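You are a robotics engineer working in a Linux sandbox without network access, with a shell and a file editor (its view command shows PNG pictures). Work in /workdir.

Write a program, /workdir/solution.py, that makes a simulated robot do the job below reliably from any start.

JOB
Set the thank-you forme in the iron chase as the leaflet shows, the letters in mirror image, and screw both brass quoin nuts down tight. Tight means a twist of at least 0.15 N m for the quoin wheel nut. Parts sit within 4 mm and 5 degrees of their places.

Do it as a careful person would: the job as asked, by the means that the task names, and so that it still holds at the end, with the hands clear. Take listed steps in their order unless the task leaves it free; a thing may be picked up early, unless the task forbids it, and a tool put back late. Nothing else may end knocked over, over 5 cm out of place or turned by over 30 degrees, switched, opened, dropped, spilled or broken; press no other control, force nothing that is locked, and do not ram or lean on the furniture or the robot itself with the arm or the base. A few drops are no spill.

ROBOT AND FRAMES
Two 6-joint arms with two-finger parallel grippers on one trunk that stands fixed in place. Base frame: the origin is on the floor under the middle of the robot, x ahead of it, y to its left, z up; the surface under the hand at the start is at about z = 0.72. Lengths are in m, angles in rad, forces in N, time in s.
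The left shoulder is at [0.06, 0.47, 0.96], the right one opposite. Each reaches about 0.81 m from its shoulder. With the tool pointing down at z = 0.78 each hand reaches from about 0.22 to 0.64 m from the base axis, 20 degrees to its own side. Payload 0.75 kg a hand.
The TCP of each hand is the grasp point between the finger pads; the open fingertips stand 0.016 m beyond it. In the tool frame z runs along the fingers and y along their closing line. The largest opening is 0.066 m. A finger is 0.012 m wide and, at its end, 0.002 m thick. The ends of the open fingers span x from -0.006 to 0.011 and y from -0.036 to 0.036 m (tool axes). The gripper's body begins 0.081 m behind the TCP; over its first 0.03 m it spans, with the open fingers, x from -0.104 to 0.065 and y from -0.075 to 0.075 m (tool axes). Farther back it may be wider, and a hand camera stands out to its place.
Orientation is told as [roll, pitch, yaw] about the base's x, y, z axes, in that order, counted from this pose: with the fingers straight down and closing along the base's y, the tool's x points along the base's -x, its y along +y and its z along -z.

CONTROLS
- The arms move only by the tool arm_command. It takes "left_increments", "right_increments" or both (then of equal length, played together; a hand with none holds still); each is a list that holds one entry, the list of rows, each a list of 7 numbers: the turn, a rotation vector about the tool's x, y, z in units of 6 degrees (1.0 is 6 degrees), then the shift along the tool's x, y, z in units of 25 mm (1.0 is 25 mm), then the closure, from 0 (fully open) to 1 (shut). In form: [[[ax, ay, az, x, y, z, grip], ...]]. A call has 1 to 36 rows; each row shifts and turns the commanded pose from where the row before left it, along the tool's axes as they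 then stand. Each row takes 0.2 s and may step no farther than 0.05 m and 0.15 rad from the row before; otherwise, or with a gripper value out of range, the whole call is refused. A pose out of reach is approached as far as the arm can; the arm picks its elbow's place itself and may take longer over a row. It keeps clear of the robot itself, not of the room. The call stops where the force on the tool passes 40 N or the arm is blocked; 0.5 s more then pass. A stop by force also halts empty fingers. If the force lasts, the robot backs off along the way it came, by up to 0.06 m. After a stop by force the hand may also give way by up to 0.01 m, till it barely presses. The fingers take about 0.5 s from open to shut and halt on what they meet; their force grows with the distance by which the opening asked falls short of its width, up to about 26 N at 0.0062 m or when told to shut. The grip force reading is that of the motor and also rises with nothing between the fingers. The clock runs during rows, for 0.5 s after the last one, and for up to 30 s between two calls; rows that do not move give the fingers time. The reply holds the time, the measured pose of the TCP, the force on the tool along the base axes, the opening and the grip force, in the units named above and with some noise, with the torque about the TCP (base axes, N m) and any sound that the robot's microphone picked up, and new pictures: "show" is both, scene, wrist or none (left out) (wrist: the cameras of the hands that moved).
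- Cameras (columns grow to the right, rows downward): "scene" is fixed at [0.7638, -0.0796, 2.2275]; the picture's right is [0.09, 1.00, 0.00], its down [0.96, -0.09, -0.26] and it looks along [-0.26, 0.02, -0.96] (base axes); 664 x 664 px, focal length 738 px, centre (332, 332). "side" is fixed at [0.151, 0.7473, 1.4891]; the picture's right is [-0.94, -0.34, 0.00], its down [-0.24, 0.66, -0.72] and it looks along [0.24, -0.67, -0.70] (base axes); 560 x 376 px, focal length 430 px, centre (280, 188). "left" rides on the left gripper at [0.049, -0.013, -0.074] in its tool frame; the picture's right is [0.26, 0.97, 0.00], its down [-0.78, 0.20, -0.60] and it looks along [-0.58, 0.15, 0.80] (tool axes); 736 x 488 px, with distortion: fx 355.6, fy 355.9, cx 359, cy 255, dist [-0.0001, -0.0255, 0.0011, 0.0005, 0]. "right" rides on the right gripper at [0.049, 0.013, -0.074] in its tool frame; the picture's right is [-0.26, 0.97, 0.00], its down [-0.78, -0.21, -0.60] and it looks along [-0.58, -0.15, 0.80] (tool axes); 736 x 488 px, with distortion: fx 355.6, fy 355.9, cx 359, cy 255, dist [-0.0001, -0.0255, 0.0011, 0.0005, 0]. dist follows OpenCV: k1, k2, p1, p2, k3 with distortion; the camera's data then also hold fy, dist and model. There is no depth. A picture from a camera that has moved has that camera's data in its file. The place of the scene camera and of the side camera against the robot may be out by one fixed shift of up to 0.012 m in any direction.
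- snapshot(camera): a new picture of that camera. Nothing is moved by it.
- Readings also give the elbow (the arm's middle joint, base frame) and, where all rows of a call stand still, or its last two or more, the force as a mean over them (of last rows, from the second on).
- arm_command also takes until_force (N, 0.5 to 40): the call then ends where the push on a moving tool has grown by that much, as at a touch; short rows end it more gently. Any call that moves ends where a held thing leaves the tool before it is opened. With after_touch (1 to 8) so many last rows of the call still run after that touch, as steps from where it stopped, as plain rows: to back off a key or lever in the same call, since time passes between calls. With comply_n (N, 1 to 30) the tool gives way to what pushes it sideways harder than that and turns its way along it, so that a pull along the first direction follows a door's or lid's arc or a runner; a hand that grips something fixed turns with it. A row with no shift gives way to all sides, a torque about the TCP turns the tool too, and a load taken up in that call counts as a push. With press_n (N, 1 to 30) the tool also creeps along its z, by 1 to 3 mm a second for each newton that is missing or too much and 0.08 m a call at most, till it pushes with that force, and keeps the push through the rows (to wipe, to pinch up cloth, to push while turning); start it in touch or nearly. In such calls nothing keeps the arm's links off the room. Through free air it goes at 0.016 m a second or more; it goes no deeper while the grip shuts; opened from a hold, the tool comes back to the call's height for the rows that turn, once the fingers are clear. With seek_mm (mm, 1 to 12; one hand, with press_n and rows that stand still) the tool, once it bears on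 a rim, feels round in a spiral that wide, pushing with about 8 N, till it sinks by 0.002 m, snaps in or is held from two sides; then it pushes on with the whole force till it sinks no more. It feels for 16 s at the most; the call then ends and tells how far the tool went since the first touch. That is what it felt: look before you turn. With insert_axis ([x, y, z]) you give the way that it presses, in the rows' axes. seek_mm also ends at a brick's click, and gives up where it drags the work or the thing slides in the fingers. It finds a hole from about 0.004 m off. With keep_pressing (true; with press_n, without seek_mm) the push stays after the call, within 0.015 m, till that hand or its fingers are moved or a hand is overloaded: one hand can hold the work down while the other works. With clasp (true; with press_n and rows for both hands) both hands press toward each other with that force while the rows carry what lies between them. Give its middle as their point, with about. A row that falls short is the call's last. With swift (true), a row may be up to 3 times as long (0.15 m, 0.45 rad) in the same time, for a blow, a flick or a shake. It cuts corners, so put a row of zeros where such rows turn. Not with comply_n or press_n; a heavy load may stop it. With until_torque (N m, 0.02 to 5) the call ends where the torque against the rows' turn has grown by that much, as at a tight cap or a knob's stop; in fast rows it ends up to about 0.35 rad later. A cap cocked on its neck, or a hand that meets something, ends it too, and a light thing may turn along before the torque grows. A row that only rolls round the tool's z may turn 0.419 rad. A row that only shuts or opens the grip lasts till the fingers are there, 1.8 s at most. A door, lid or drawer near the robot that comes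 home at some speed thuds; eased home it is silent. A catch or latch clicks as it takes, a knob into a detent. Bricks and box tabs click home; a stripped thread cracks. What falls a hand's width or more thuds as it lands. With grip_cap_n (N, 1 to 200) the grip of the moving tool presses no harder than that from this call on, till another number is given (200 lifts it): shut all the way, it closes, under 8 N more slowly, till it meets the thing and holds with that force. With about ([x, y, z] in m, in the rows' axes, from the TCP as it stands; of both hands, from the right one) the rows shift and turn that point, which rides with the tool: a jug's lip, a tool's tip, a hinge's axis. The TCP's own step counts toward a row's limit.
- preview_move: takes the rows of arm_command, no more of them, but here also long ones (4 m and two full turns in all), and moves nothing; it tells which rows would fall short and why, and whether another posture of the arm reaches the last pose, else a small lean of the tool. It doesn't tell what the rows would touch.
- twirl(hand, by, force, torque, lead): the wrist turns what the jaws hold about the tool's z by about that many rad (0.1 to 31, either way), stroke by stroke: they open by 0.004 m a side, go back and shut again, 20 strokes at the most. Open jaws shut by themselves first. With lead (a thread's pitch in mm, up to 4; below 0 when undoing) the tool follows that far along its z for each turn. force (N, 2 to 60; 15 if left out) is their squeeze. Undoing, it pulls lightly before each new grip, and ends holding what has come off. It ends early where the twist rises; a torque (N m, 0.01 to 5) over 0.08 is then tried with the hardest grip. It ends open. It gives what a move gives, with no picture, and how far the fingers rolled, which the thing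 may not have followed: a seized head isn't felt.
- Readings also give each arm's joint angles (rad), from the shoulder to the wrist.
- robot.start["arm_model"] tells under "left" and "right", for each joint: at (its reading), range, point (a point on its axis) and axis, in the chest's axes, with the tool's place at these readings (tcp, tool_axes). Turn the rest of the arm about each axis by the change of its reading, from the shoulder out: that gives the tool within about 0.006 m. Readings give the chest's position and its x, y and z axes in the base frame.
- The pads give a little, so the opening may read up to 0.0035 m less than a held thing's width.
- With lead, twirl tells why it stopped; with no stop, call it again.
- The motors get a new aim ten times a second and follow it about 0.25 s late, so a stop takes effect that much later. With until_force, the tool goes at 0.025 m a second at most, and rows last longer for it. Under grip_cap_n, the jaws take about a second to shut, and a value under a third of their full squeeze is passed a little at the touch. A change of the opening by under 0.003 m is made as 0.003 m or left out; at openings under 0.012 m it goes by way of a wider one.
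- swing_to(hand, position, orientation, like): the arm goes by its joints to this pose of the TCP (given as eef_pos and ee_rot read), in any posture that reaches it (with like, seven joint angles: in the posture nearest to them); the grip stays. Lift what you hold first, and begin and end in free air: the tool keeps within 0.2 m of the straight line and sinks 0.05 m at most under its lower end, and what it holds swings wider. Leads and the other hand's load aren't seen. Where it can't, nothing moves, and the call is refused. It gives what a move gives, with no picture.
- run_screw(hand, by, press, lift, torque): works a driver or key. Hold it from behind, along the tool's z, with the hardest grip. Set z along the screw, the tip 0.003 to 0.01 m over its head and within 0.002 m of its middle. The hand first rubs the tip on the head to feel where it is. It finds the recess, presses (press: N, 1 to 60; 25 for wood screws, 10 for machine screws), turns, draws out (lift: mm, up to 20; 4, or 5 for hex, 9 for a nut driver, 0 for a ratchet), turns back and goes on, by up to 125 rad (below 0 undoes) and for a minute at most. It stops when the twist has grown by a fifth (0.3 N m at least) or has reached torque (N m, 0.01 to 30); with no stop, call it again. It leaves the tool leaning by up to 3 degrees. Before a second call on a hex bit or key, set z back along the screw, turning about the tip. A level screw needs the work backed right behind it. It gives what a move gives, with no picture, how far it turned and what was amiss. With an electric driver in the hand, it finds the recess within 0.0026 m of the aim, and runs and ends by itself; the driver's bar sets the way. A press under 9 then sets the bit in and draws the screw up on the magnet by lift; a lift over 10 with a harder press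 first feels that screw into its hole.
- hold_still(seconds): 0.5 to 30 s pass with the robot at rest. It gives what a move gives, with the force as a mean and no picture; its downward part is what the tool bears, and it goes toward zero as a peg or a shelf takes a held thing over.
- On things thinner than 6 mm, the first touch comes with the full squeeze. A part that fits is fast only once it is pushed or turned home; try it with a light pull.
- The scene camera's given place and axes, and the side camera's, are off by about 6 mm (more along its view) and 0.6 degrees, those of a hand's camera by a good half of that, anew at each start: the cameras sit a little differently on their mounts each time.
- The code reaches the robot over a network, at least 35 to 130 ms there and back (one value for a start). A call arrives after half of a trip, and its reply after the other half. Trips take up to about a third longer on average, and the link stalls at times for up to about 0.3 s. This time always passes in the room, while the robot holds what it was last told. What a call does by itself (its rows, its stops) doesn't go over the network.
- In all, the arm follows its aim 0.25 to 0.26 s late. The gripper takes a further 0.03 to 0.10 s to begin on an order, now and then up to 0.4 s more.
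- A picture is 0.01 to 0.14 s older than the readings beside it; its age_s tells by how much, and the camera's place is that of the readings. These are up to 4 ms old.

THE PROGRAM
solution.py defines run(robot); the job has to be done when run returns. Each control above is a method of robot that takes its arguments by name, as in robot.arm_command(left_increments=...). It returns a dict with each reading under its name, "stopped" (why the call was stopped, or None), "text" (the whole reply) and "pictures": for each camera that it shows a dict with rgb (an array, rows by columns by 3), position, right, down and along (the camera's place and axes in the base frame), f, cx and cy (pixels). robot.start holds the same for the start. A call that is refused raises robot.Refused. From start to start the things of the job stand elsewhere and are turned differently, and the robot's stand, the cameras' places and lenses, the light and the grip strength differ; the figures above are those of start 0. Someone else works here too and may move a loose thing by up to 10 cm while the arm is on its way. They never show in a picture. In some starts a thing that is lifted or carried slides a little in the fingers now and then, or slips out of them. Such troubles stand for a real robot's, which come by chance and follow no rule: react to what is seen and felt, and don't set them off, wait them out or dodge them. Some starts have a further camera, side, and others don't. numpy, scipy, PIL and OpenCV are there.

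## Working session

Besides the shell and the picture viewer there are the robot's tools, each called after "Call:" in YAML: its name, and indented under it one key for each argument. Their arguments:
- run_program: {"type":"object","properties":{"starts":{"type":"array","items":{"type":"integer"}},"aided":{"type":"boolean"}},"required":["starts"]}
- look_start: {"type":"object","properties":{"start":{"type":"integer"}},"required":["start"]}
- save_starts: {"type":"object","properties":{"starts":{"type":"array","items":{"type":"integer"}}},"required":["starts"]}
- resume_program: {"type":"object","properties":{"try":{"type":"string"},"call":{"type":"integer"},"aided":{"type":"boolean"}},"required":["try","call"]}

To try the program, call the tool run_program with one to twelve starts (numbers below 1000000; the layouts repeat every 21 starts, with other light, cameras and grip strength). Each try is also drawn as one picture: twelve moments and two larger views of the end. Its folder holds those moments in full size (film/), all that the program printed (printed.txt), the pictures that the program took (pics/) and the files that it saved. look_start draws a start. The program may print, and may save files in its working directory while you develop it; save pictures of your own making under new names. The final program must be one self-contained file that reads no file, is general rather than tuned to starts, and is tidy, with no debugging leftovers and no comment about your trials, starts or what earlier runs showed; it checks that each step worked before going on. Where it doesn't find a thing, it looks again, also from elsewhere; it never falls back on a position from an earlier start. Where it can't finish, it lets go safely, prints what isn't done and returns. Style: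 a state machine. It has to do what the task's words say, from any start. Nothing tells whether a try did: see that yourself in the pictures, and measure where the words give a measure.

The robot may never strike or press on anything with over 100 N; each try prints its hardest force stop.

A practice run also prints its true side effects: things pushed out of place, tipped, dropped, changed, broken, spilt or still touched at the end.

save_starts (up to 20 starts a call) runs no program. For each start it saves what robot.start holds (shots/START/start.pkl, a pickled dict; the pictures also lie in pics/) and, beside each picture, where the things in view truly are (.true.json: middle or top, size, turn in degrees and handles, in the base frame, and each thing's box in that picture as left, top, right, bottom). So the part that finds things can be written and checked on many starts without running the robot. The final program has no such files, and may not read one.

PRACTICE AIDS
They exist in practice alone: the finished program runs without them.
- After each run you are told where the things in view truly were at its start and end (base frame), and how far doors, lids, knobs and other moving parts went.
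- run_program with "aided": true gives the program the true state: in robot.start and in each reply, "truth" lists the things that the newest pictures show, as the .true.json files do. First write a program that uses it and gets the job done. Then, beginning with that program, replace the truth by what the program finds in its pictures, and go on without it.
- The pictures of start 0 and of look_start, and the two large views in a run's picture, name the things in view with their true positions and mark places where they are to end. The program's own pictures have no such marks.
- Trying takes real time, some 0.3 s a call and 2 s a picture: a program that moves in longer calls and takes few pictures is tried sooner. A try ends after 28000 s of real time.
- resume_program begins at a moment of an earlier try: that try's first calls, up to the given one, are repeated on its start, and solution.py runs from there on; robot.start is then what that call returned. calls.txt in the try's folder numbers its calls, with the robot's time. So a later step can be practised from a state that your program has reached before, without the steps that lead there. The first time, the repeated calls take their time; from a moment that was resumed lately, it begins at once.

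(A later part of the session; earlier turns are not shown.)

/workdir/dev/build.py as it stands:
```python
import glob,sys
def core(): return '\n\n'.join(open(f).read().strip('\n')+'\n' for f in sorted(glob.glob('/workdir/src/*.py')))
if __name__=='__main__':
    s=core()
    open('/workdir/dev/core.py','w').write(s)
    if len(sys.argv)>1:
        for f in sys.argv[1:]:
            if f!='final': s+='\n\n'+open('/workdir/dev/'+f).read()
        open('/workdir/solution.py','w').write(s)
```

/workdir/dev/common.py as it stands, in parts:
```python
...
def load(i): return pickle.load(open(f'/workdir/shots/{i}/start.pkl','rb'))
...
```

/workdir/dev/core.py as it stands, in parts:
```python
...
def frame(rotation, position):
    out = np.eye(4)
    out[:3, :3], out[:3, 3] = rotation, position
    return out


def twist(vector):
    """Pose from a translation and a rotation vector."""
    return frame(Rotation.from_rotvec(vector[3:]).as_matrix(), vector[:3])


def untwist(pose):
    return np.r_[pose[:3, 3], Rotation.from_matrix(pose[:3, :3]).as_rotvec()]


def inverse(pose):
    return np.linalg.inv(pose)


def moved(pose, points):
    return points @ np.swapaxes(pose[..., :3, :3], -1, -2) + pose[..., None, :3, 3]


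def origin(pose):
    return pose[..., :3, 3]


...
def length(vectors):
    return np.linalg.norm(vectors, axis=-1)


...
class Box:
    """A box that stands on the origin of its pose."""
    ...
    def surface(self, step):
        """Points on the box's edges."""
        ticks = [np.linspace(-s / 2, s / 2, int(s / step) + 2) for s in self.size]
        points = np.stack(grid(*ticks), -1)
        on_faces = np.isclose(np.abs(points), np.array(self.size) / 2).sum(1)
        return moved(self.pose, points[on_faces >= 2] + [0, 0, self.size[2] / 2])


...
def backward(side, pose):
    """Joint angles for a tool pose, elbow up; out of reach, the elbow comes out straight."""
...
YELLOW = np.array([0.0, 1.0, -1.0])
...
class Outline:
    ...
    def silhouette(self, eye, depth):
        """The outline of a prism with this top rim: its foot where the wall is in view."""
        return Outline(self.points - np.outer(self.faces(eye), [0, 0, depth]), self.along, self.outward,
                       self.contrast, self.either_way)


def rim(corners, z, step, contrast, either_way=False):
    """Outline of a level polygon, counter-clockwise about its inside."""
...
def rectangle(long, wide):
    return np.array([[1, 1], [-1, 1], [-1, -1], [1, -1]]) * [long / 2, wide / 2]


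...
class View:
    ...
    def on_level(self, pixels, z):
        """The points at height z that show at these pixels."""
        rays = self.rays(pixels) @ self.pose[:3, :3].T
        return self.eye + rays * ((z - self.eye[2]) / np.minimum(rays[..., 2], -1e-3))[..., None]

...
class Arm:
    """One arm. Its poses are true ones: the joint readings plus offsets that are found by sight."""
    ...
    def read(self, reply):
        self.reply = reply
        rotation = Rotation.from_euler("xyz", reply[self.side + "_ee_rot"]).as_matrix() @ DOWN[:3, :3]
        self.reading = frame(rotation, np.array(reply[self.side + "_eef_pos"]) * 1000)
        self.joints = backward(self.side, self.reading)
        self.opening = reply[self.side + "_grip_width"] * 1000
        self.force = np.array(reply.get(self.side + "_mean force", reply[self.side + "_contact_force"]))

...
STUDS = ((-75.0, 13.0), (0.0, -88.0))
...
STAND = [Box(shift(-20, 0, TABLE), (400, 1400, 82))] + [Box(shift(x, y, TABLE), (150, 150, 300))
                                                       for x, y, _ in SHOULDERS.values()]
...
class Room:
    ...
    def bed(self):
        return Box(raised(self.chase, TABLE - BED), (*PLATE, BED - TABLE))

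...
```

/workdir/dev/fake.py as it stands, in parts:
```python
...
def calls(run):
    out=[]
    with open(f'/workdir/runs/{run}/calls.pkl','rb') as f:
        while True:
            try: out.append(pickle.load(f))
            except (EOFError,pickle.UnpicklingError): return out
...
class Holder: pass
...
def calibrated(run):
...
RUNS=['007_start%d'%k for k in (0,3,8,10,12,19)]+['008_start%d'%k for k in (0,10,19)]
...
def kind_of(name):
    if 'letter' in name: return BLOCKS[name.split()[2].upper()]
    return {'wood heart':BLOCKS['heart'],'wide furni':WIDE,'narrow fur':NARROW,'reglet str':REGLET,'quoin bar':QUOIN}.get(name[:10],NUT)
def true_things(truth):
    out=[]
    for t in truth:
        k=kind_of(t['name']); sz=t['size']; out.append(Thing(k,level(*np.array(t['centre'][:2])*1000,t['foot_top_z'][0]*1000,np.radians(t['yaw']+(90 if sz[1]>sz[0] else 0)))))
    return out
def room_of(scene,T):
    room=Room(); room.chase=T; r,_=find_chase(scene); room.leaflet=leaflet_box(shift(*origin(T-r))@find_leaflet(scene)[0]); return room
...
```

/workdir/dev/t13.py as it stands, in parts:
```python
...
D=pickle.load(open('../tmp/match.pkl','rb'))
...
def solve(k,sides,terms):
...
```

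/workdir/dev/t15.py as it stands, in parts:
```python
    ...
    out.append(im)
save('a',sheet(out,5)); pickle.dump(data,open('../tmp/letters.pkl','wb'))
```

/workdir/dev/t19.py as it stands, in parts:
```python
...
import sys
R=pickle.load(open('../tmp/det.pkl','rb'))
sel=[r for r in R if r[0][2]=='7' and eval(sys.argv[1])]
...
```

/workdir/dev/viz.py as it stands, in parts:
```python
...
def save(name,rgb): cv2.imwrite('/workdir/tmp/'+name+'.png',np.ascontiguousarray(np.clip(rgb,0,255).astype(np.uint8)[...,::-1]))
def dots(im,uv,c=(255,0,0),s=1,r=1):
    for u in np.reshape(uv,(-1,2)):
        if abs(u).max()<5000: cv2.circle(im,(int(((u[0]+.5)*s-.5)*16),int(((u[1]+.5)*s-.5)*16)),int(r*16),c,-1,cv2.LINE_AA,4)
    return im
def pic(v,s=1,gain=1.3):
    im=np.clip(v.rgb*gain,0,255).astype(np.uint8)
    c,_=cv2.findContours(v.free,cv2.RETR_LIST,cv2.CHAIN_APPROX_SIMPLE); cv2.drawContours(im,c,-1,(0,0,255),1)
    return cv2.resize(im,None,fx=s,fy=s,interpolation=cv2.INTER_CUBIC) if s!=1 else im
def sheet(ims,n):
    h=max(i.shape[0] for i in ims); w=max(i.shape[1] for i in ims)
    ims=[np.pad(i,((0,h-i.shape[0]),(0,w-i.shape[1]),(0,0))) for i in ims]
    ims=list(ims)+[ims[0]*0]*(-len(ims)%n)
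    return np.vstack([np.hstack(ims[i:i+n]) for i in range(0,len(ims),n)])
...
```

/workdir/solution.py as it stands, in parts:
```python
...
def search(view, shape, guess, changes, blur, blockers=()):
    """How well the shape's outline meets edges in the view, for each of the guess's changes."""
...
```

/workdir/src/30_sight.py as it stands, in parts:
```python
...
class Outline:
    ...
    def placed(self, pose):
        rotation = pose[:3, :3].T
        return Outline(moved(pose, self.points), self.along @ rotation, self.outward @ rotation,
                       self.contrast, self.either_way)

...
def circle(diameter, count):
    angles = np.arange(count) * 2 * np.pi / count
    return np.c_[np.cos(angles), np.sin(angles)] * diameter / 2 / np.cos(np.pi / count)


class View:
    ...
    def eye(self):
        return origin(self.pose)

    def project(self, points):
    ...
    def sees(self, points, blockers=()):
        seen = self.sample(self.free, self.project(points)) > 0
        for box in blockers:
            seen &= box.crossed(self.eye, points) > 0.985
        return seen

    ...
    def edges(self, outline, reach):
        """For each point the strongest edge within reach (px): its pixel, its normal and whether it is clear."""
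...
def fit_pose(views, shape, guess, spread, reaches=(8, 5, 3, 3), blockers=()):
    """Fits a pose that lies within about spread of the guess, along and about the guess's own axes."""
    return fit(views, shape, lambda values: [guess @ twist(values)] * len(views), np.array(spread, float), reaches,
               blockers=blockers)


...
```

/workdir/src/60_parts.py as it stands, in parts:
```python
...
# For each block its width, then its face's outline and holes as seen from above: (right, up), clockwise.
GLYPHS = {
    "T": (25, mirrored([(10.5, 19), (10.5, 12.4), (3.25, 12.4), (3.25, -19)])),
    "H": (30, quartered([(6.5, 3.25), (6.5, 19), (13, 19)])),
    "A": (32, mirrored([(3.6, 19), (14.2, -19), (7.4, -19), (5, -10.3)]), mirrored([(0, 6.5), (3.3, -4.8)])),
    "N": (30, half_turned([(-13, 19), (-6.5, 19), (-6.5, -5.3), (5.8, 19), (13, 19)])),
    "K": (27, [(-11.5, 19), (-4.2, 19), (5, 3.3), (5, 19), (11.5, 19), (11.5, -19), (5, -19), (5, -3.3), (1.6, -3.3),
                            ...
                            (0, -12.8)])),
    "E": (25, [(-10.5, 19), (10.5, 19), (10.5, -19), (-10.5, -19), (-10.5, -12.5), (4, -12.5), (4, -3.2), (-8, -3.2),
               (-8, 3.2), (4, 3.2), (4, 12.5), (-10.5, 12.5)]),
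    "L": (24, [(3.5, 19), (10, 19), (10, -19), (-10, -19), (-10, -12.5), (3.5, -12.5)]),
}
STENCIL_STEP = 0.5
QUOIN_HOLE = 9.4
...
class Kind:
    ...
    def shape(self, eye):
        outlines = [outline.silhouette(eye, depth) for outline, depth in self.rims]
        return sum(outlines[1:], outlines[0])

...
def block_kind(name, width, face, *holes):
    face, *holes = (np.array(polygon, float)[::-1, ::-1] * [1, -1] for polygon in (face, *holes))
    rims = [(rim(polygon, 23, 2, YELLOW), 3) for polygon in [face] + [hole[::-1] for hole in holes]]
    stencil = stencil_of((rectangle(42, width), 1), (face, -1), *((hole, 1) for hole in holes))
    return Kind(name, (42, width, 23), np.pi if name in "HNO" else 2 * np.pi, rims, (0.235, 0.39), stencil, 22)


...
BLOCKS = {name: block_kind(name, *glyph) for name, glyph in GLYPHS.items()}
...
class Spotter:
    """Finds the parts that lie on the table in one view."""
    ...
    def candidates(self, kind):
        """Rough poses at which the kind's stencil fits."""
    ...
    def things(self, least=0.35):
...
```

```bash
cd /workdir; sed -i 's/^RED = .*/&\nGREEN = np.array([0.0, 1.3, -0.5])/' src/30_sight.py; sed -i 's/rim(polygon, 23, 2, YELLOW)/rim(polygon, 23, 2, GREEN)/' src/60_parts.py; cd dev; python build.py; cat > t20.py <<'EOF'
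from fake import *
from viz import *
import cProfile,pstats
ims=[]; res={}
pr=cProfile.Profile()
for run in RUNS[:6]:
    A,views,scene,T=calibrated(run); room=room_of(scene,T)
    for v in views(lambda t:t[:4]=='wood')[:9 if run in RUNS[:6] else 0]:
        for u in true_things(v.truth):
            if u.kind.name not in BLOCKS or length(origin(u.pose)-v.eye)>230 or not v.sees(Box(u.pose,(50,40,23)).surface(5)).all(): continue
            f=fit_pose([v],u.kind.shape,u.pose,[5,5,2,0,0,.05],(20,14,10,7,5,4,3))
            if f.share<.5: continue
            o=u.kind.shape(moved(inverse(f.pose),v.eye[None])[0]); px,nm,cl=v.edges(o.placed(f.pose),4); e=((px-v.project(moved(f.pose,o.points)))*nm).sum(1)*length(origin(u.pose)-v.eye)/356
            res.setdefault(u.kind.name,[]).append((np.where(cl,e,np.nan),f.share,f.values[2]))
    if run==RUNS[0]:
        V=views(lambda t:t=='survey')[:4]; pr.enable(); [Spotter(v,STAND+[room.leaflet,room.bed()]).things() for v in V]; pr.disable()
pstats.Stats(pr).sort_stats('tottime').print_stats(6)
for k,L in res.items():
    e=np.nanmedian([l[0] for l in L],0); o=BLOCKS[k].shape(np.array([0,0,1e3])); im=np.full((330,270,3),255,np.uint8)
    print(k,len(L),np.round(np.median([l[1] for l in L]),2),np.round(np.nanmean(e),2),np.round(np.nanstd(e),2),np.round(np.median([l[2] for l in L]),2))
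    for p,w,d in zip(o.points,o.outward,np.nan_to_num(e)):
        f=lambda p:(int(135-p[1]*7),int(165-p[0]*7)); cv2.circle(im,f(p),1,(0,0,0),-1); cv2.line(im,f(p),f(p+w*d*5),(255,0,0))
    ims.append(im)
save('a',sheet(ims,5))
EOF
python t20.py 2>&1 | cut -c1-150 | grep -v '^$'
```

```text
         475217 function calls (474913 primitive calls) in 6.016 seconds
   Ordered by: internal time
   List reduced from 241 to 6 due to restriction <6>
   ncalls  tottime  percall  cumtime  percall filename:lineno(function)
     1732    4.406    0.003    4.406    0.003 {filter2D}
    15442    0.249    0.000    0.249    0.000 {method 'reduce' of 'numpy.ufunc' objects}
     3406    0.213    0.000    0.294    0.000 /workdir/dev/core.py:270(project)
     1388    0.104    0.000    0.104    0.000 {remap}
     2564    0.098    0.000    0.371    0.000 /workdir/dev/core.py:104(crossed)
     8164    0.080    0.000    0.094    0.000 /workdir/dev/core.py:61(moved)
K 10 0.85 -0.1 0.31 -3.0
H 4 0.99 -0.09 0.08 -3.78
heart 15 0.98 -0.02 0.04 -0.63
N 8 0.64 -0.2 0.33 1.05
O 7 0.8 -0.14 0.34 0.07
A 8 0.89 0.04 0.24 -3.6
T 7 0.98 -0.07 0.1 -3.18
Y 9 0.92 -0.06 0.16 -2.52
U 7 0.95 -0.2 0.19 -1.32
```

View /workdir/tmp/a.png

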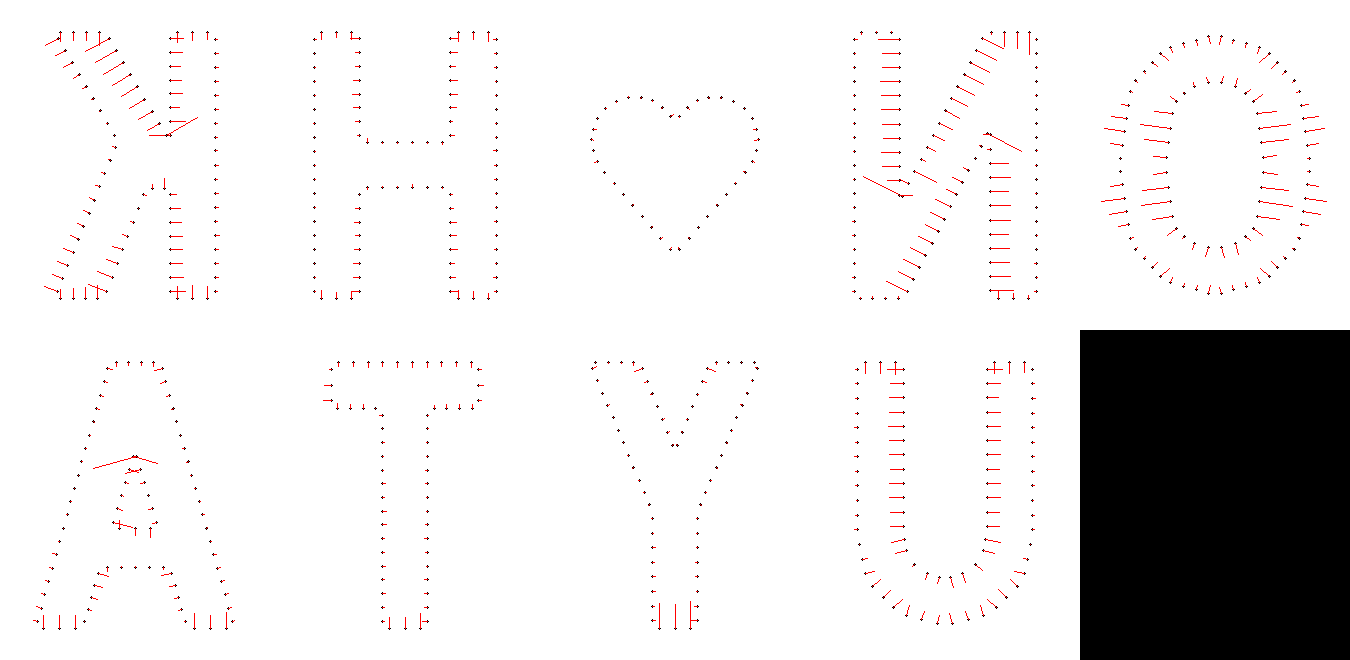

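```bash
cd /workdir/dev; cat > t20.py <<'EOF'
from fake import *
import re
src=open('../src/60_parts.py').read(); i=src.index('GLYPHS = {'); j=src.index('STENCIL_STEP'); text=src[i:j]
data=pickle.load(open('../tmp/letters.pkl','rb')); obs={}
for run in RUNS[:6]:
    A,views,scene,T=calibrated(run); room=room_of(scene,T)
    for v in views(lambda t:t[:4]=='wood'):
        for r,n,name,P in data:
            if r==run and n==v.n: obs.setdefault(kind_of(name).name,[]).append((v,P))
for r,n,name,sc,ok,xy,dt in pickle.load(open('../tmp/det.pkl','rb')):
    if name in 'EL' and sc>.36:
        A,views,scene,T=calibrated(r); room=room_of(scene,T); v=[v for v in views(lambda t:t not in('chase','ramp')) if v.n==n][0]
        if length(v.eye-np.r_[xy,740])>300: continue
        sp=Spotter(v,STAND); t=min(map(sp.check,sp.candidates(BLOCKS[name])),key=lambda t:length(origin(t.pose)[:2]-xy))
        o=rim(rectangle(42,t.kind.size[1]),20,2,-YELLOW); f=fit_pose([v],lambda e:o.silhouette(e,20),t.pose,[2,2,1,0,0,.03],(5,4,4))
        obs.setdefault(name,[]).append((v,f.pose))
for name,L in obs.items():
    m=re.search(r'"%s": \(\d+, (.*?)\),\n(?=    "|})'%name,text,re.S); expr=m.group(1)
    nums=sorted({abs(float(x)) for x in re.findall(r'-?\d+\.?\d*',expr)}-{0})
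    def build(vals): return re.sub(r'\d+\.?\d*',lambda q:'0' if float(q.group())==0 else repr(float(vals[nums.index(float(q.group()))])),expr)
    def polys(vals): return [np.array(p,float)[::-1,::-1]*[1,-1] for p in eval('['+build(vals)+']')]
    vals=np.array(nums)
    for it in range(2):
        kind=block_kind(name,GLYPHS[name][0],*eval('['+build(vals)+']')); pts=[]
        for v,P in L:
            P=fit_pose([v],kind.shape,P,[.15,.15,0,0,0,.02],(5,4)).pose
            eye=moved(inverse(P),v.eye[None])[0]; o=kind.shape(eye); px,nm,cl=v.edges(o.placed(P),3)
            q=moved(inverse(P),np.array([v.on_level(p[None],origin(P)[2]+z)[0] for p,z in zip(px,o.points[:,2])])); pts.append(q[cl,:2])
        pts=np.concatenate(pts)
        def res(x):
            a=np.concatenate(polys(x)); b=np.concatenate([np.roll(p,-1,0) for p in polys(x)]); d=b-a
            t=np.clip(((pts[:,None]-a)*d).sum(2)/((d*d).sum(1)+1e-9),0,1); return np.r_[length(pts[:,None]-a-t[...,None]*d).min(1),(x-nums)*.5]
        r=least_squares(res,vals+1e-3,loss='cauchy',f_scale=.3,diff_step=1e-4); vals=r.x
    new=build(np.round(vals,1)); new=re.sub(r'\.0\b','',new); text=text.replace(expr,new); print(name,len(L),round(np.median(r.fun[:len(pts)]),2),new)
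open('../src/60_parts.py','w').write(src[:i]+text+src[j:])
EOF
cp ../src/60_parts.py ../tmp/parts_bak.py; time python t20.py; python build.py
```

```text
H 4 0.04 quartered([(6.6, 3.2), (6.6, 18.7), (12.9, 18.7)])
N 7 0.06 half_turned([(-13.2, 18.5), (-7, 18.5), (-7, -6.6), (6.4, 18.5), (13.2, 18.5)])
O 6 0.07 quartered([(0, 18.6), (6.9, 16.8), (12.3, 11.2), (14, 0)]),
          quartered([(0, 12.3), (3.7, 11.2), (6.8, 8.1), (7.5, 0)])
heart 11 0.05 mirrored([(0, 7), (2.7, 9.2), (5.8, 10), (9.4, 9), (11.7, 6.1), (12.1, 2.7), (11, -0.1),
                            (0, -12.9)])
K 7 0.04 [(-11.5, 18.6), (-4.8, 18.6), (5.3, 3), (5.3, 18.6), (11.5, 18.6), (11.5, -18.6), (5.3, -18.6), (5.3, -3), (1.9, -3),
               (-4.8, -18.6), (-11.5, -18.6), (-2.3, 3.5)]
A 5 0.03 mirrored([(3.5, 18.6), (14.1, -18.6), (7.3, -18.6), (4.7, -10.3)]), mirrored([(0, 6.5), (3.1, -4.9)])
T 6 0.03 mirrored([(10.5, 18.7), (10.5, 12.3), (3.2, 12.3), (3.2, -18.7)])
Y 5 0.03 mirrored([(0, 6.3), (5.2, 18.7), (12.1, 18.7), (3.2, -2.8), (3.2, -18.7)])
U 6 0.03 mirrored([(0, -12.2), (3.3, -11.3), (5.5, -8.8), (6.3, -5.7), (6.3, 18.7), (12.6, 18.7), (12.6, -6.3), (10.8, -12.3),
                        (6.4, -16.8), (0, -18.6)])
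L 9 0.1 [(3.1, 18.6), (9.2, 18.6), (9.2, -18.6), (-9.2, -18.6), (-9.2, -12.5), (3.1, -12.5)]
E 5 0.16 [(-10, 18.5), (10, 18.5), (10, -18.5), (-10, -18.5), (-10, -12.2), (3.7, -12.2), (3.7, -3.1), (-8, -3.1),
               (-8, 3.1), (3.7, 3.1), (3.7, 12.2), (-10, 12.2)]
real	2m21.211s
user	2m23.448s
sys	0m9.936s
```

```bash
cd /workdir; sed -i 's/"E": (25,/"E": (24,/; s/"L": (24,/"L": (23,/' src/60_parts.py; cd dev; python build.py; cat > t16.py <<'EOF'
from fake import *
from viz import *
cs=calls('008_start0'); print([list(r.keys()) for n,k,r in cs if n=='snapshot'][0])
import glob
print({(n,r['stopped']) for run in RUNS for n,k,r in calls(run) if isinstance(r,dict) and r.get('stopped')})
# studs: ortho at several heights from the nearest views
ims=[]
for run in RUNS[6:]:
    A,views,scene,T=calibrated(run); V=views(lambda t:t=='chase')
    for st in STUDS:
        c=moved(T,np.array([[*st,22.]]))[0]; W=sorted([v for v in V if v.sees(c+np.array([[0,0,0],[9,9,-20],[-9,-9,-20]])).all()],key=lambda v:length(v.eye-c))[:5]
        for v in W:
            P=fit_pose([v],chase_shape,T,[2,2,2,.005,.005,.005],(6,4,3)).pose; u=v.project(moved(P,np.array([[*st,11.]])))[0].astype(int); im=pic(v,4)
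            for z in (0,14,22,26): dots(im,v.project(moved(P,np.c_[circle(8,12)+st,np.full(12,z)])),(255,0,0) if z!=22 else (0,255,0),4,1)
            im=np.pad(im,((110,110),(110,110),(0,0))); ims.append(im[u[1]*4:u[1]*4+220,u[0]*4:u[0]*4+220])
save('a',sheet(ims[:24],6))
EOF
python t16.py
```

```text
['stopped', 'text', 'taken', 'pictures']
set()
```

View /workdir/tmp/a.png

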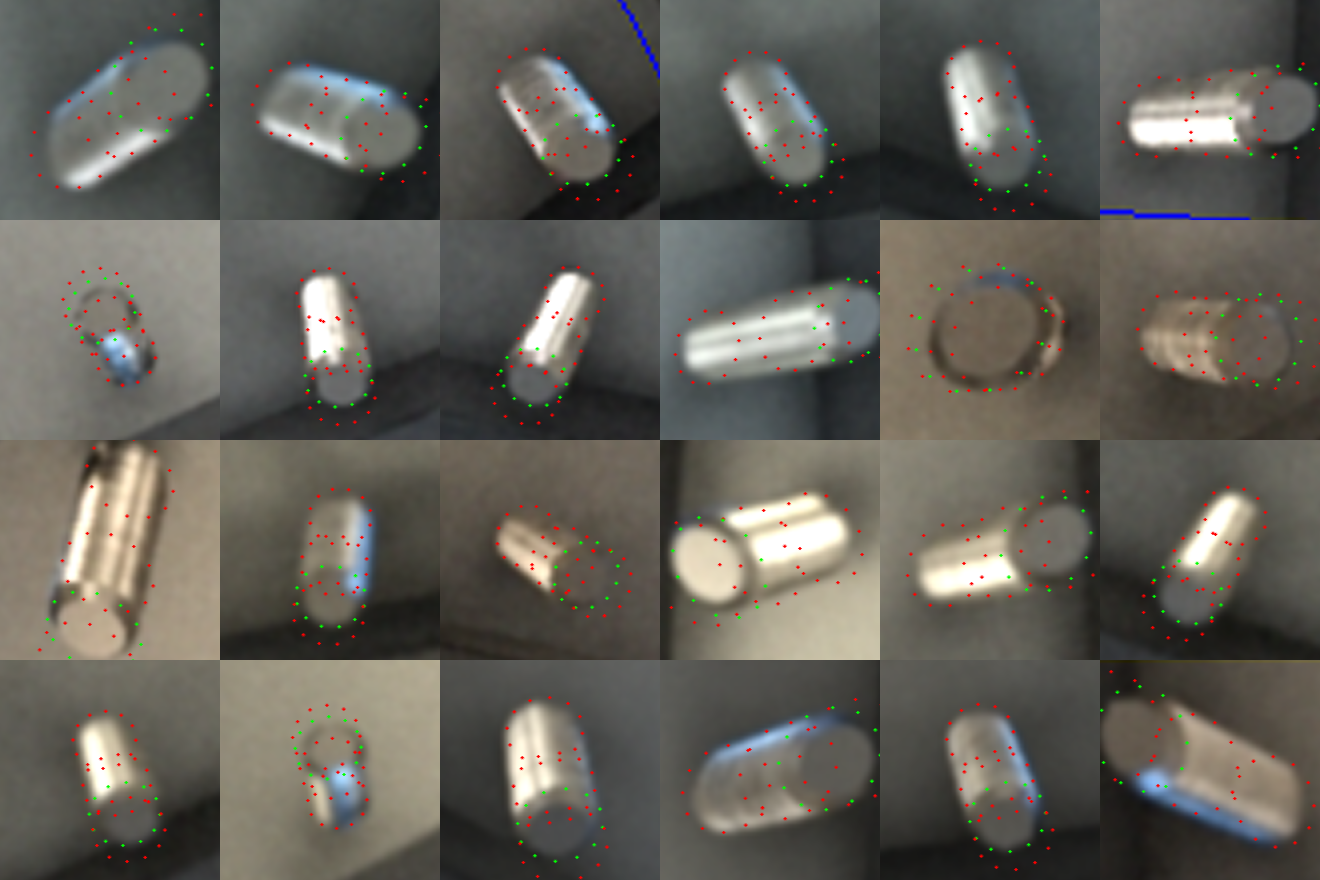

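```bash
cd /workdir/dev; cat > t16.py <<'EOF'
from fake import *
np.set_printoptions(precision=2,suppress=True,linewidth=200)
for run in RUNS[6:8]:
    cs=calls(run); r=Holder(); r.start=cs[0][2]; a=Arm(r,'left'); L=[]; Q=[]
    for n,k,d in cs:
        if isinstance(d,dict) and 'left' in (d.get('pictures') or {}) and 'left_eef_pos' in d:
            a.read(d); p=d['pictures']['left']; C=frame(np.array([p['right'],p['down'],p['along']]).T,np.array(p['position'])*1000); L.append(untwist(inverse(a.reading)@C)*[1,1,1,1e3,1e3,1e3]); Q.append((C,a.joints,np.array(d['left_joint angles'])[[0,1,3,4,5,6]]*[-1,1,1,-1,1,-1]))
    L=np.array(L); print(L.mean(0),L.std(0),L[0]); M=twist(L.mean(0)/[1,1,1,1e3,1e3,1e3])
    print(np.std([backward('left',C@inverse(M))-raw for C,q,raw in Q],0)*1e3,np.std([q-raw for C,q,raw in Q],0)*1e3, p['right'],p['position'],p['age_s'])
print(cs[5][2]['text'][:900])
EOF
python t16.py
```

```text
[  48.38  -12.95  -73.38 -544.08 -418.61 1263.37] [0.37 0.35 0.17 1.51 1.48 0.74] [  48.27  -13.25  -73.69 -544.79 -418.7  1264.04]
[0.79 2.   3.42 1.05 2.   0.98] [0.71 1.27 2.82 1.02 2.38 1.15] [0.75 0.66 0.09] [0.21 0.12 1.  ] 0.03
[  48.47  -12.73  -73.58 -543.73 -418.77 1265.76] [0.5  0.52 0.19 0.84 0.72 0.63] [  48.29  -12.61  -73.35 -544.55 -419.65 1266.66]
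[0.7  1.88 4.03 1.57 2.09 1.37] [0.71 1.2  2.23 1.28 1.83 1.27] [0.76 0.65 0.08] [0.21 0.12 1.  ] 0.126
taken
```

```bash
cd /workdir/dev; cat > t14.py <<'EOF'
from t13 import *
M={}
for (k,s),(L,_,_) in D.items():
    cs=calls(f'008_start{k}'); r=Holder(); r.start=cs[0][2]; a=Arm(r,s); rel=[]
    for l in L:
        d=cs[l['log']['n']][2]; a.read(d); p=d['pictures'][s]; l['C']=frame(np.array([p['right'],p['down'],p['along']]).T,np.array(p['position'])*1000); rel.append(untwist(inverse(a.reading)@l['C'])); l['q0']=l['q']; l['age']=p['age_s']
    M[k,s]=twist(np.mean(rel,0)); print(np.round(np.mean(rel,0),4))
import io,contextlib
for mode in ('eef','cam','raw','mean'):
    for (k,s),(L,_,_) in D.items():
        for l in L:
            qc=backward(s,l['C']@inverse(M[k,s])); l['q']={'eef':l['q0'],'cam':qc,'raw':l['log']['raw'],'mean':(qc+l['q0'])/2}[mode]
        b=io.StringIO()
        with contextlib.redirect_stdout(b): solve(k,[s],['off','rot','pos','tau'])
        per=np.array(b.getvalue().split(']')[0][1:].split(),float); print(mode,k,s,round(np.median(per),2),round(per.mean(),2),end=' | ')
    print()
EOF
python t14.py
```

```text
[ 48.5 -12.8 -73.3  -0.5  -0.4   1.3]
[ 48.6  12.9 -74.1  -0.4  -0.6   1.8]
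[ 48.5 -12.9 -73.6  -0.5  -0.4   1.3]
[ 48.7  12.8 -74.3  -0.4  -0.6   1.8]
[ 48.5 -12.9 -73.5  -0.5  -0.4   1.3]
[ 48.6  12.9 -74.   -0.4  -0.6   1.8]
eef 0 left 0.3 0.4 | eef 0 right 0.4 0.46 | eef 10 left 0.65 0.76 | eef 10 right 0.4 0.65 | eef 19 left 0.4 0.64 | eef 19 right 0.5 0.83 | 
cam 0 left 0.3 0.4 | cam 0 right 0.5 0.39 | cam 10 left 0.7 0.81 | cam 10 right 0.4 0.64 | cam 19 left 0.5 0.66 | cam 19 right 0.5 0.79 | 
raw 0 left 0.5 0.71 | raw 0 right 0.6 0.73 | raw 10 left 1.0 1.14 | raw 10 right 0.5 0.78 | raw 19 left 0.8 1.04 | raw 19 right 0.85 1.17 | 
mean 0 left 0.3 0.37 | mean 0 right 0.3 0.38 | mean 10 left 0.7 0.78 | mean 10 right 0.4 0.61 | mean 19 left 0.45 0.63 | mean 19 right 0.5 0.81 | 
```

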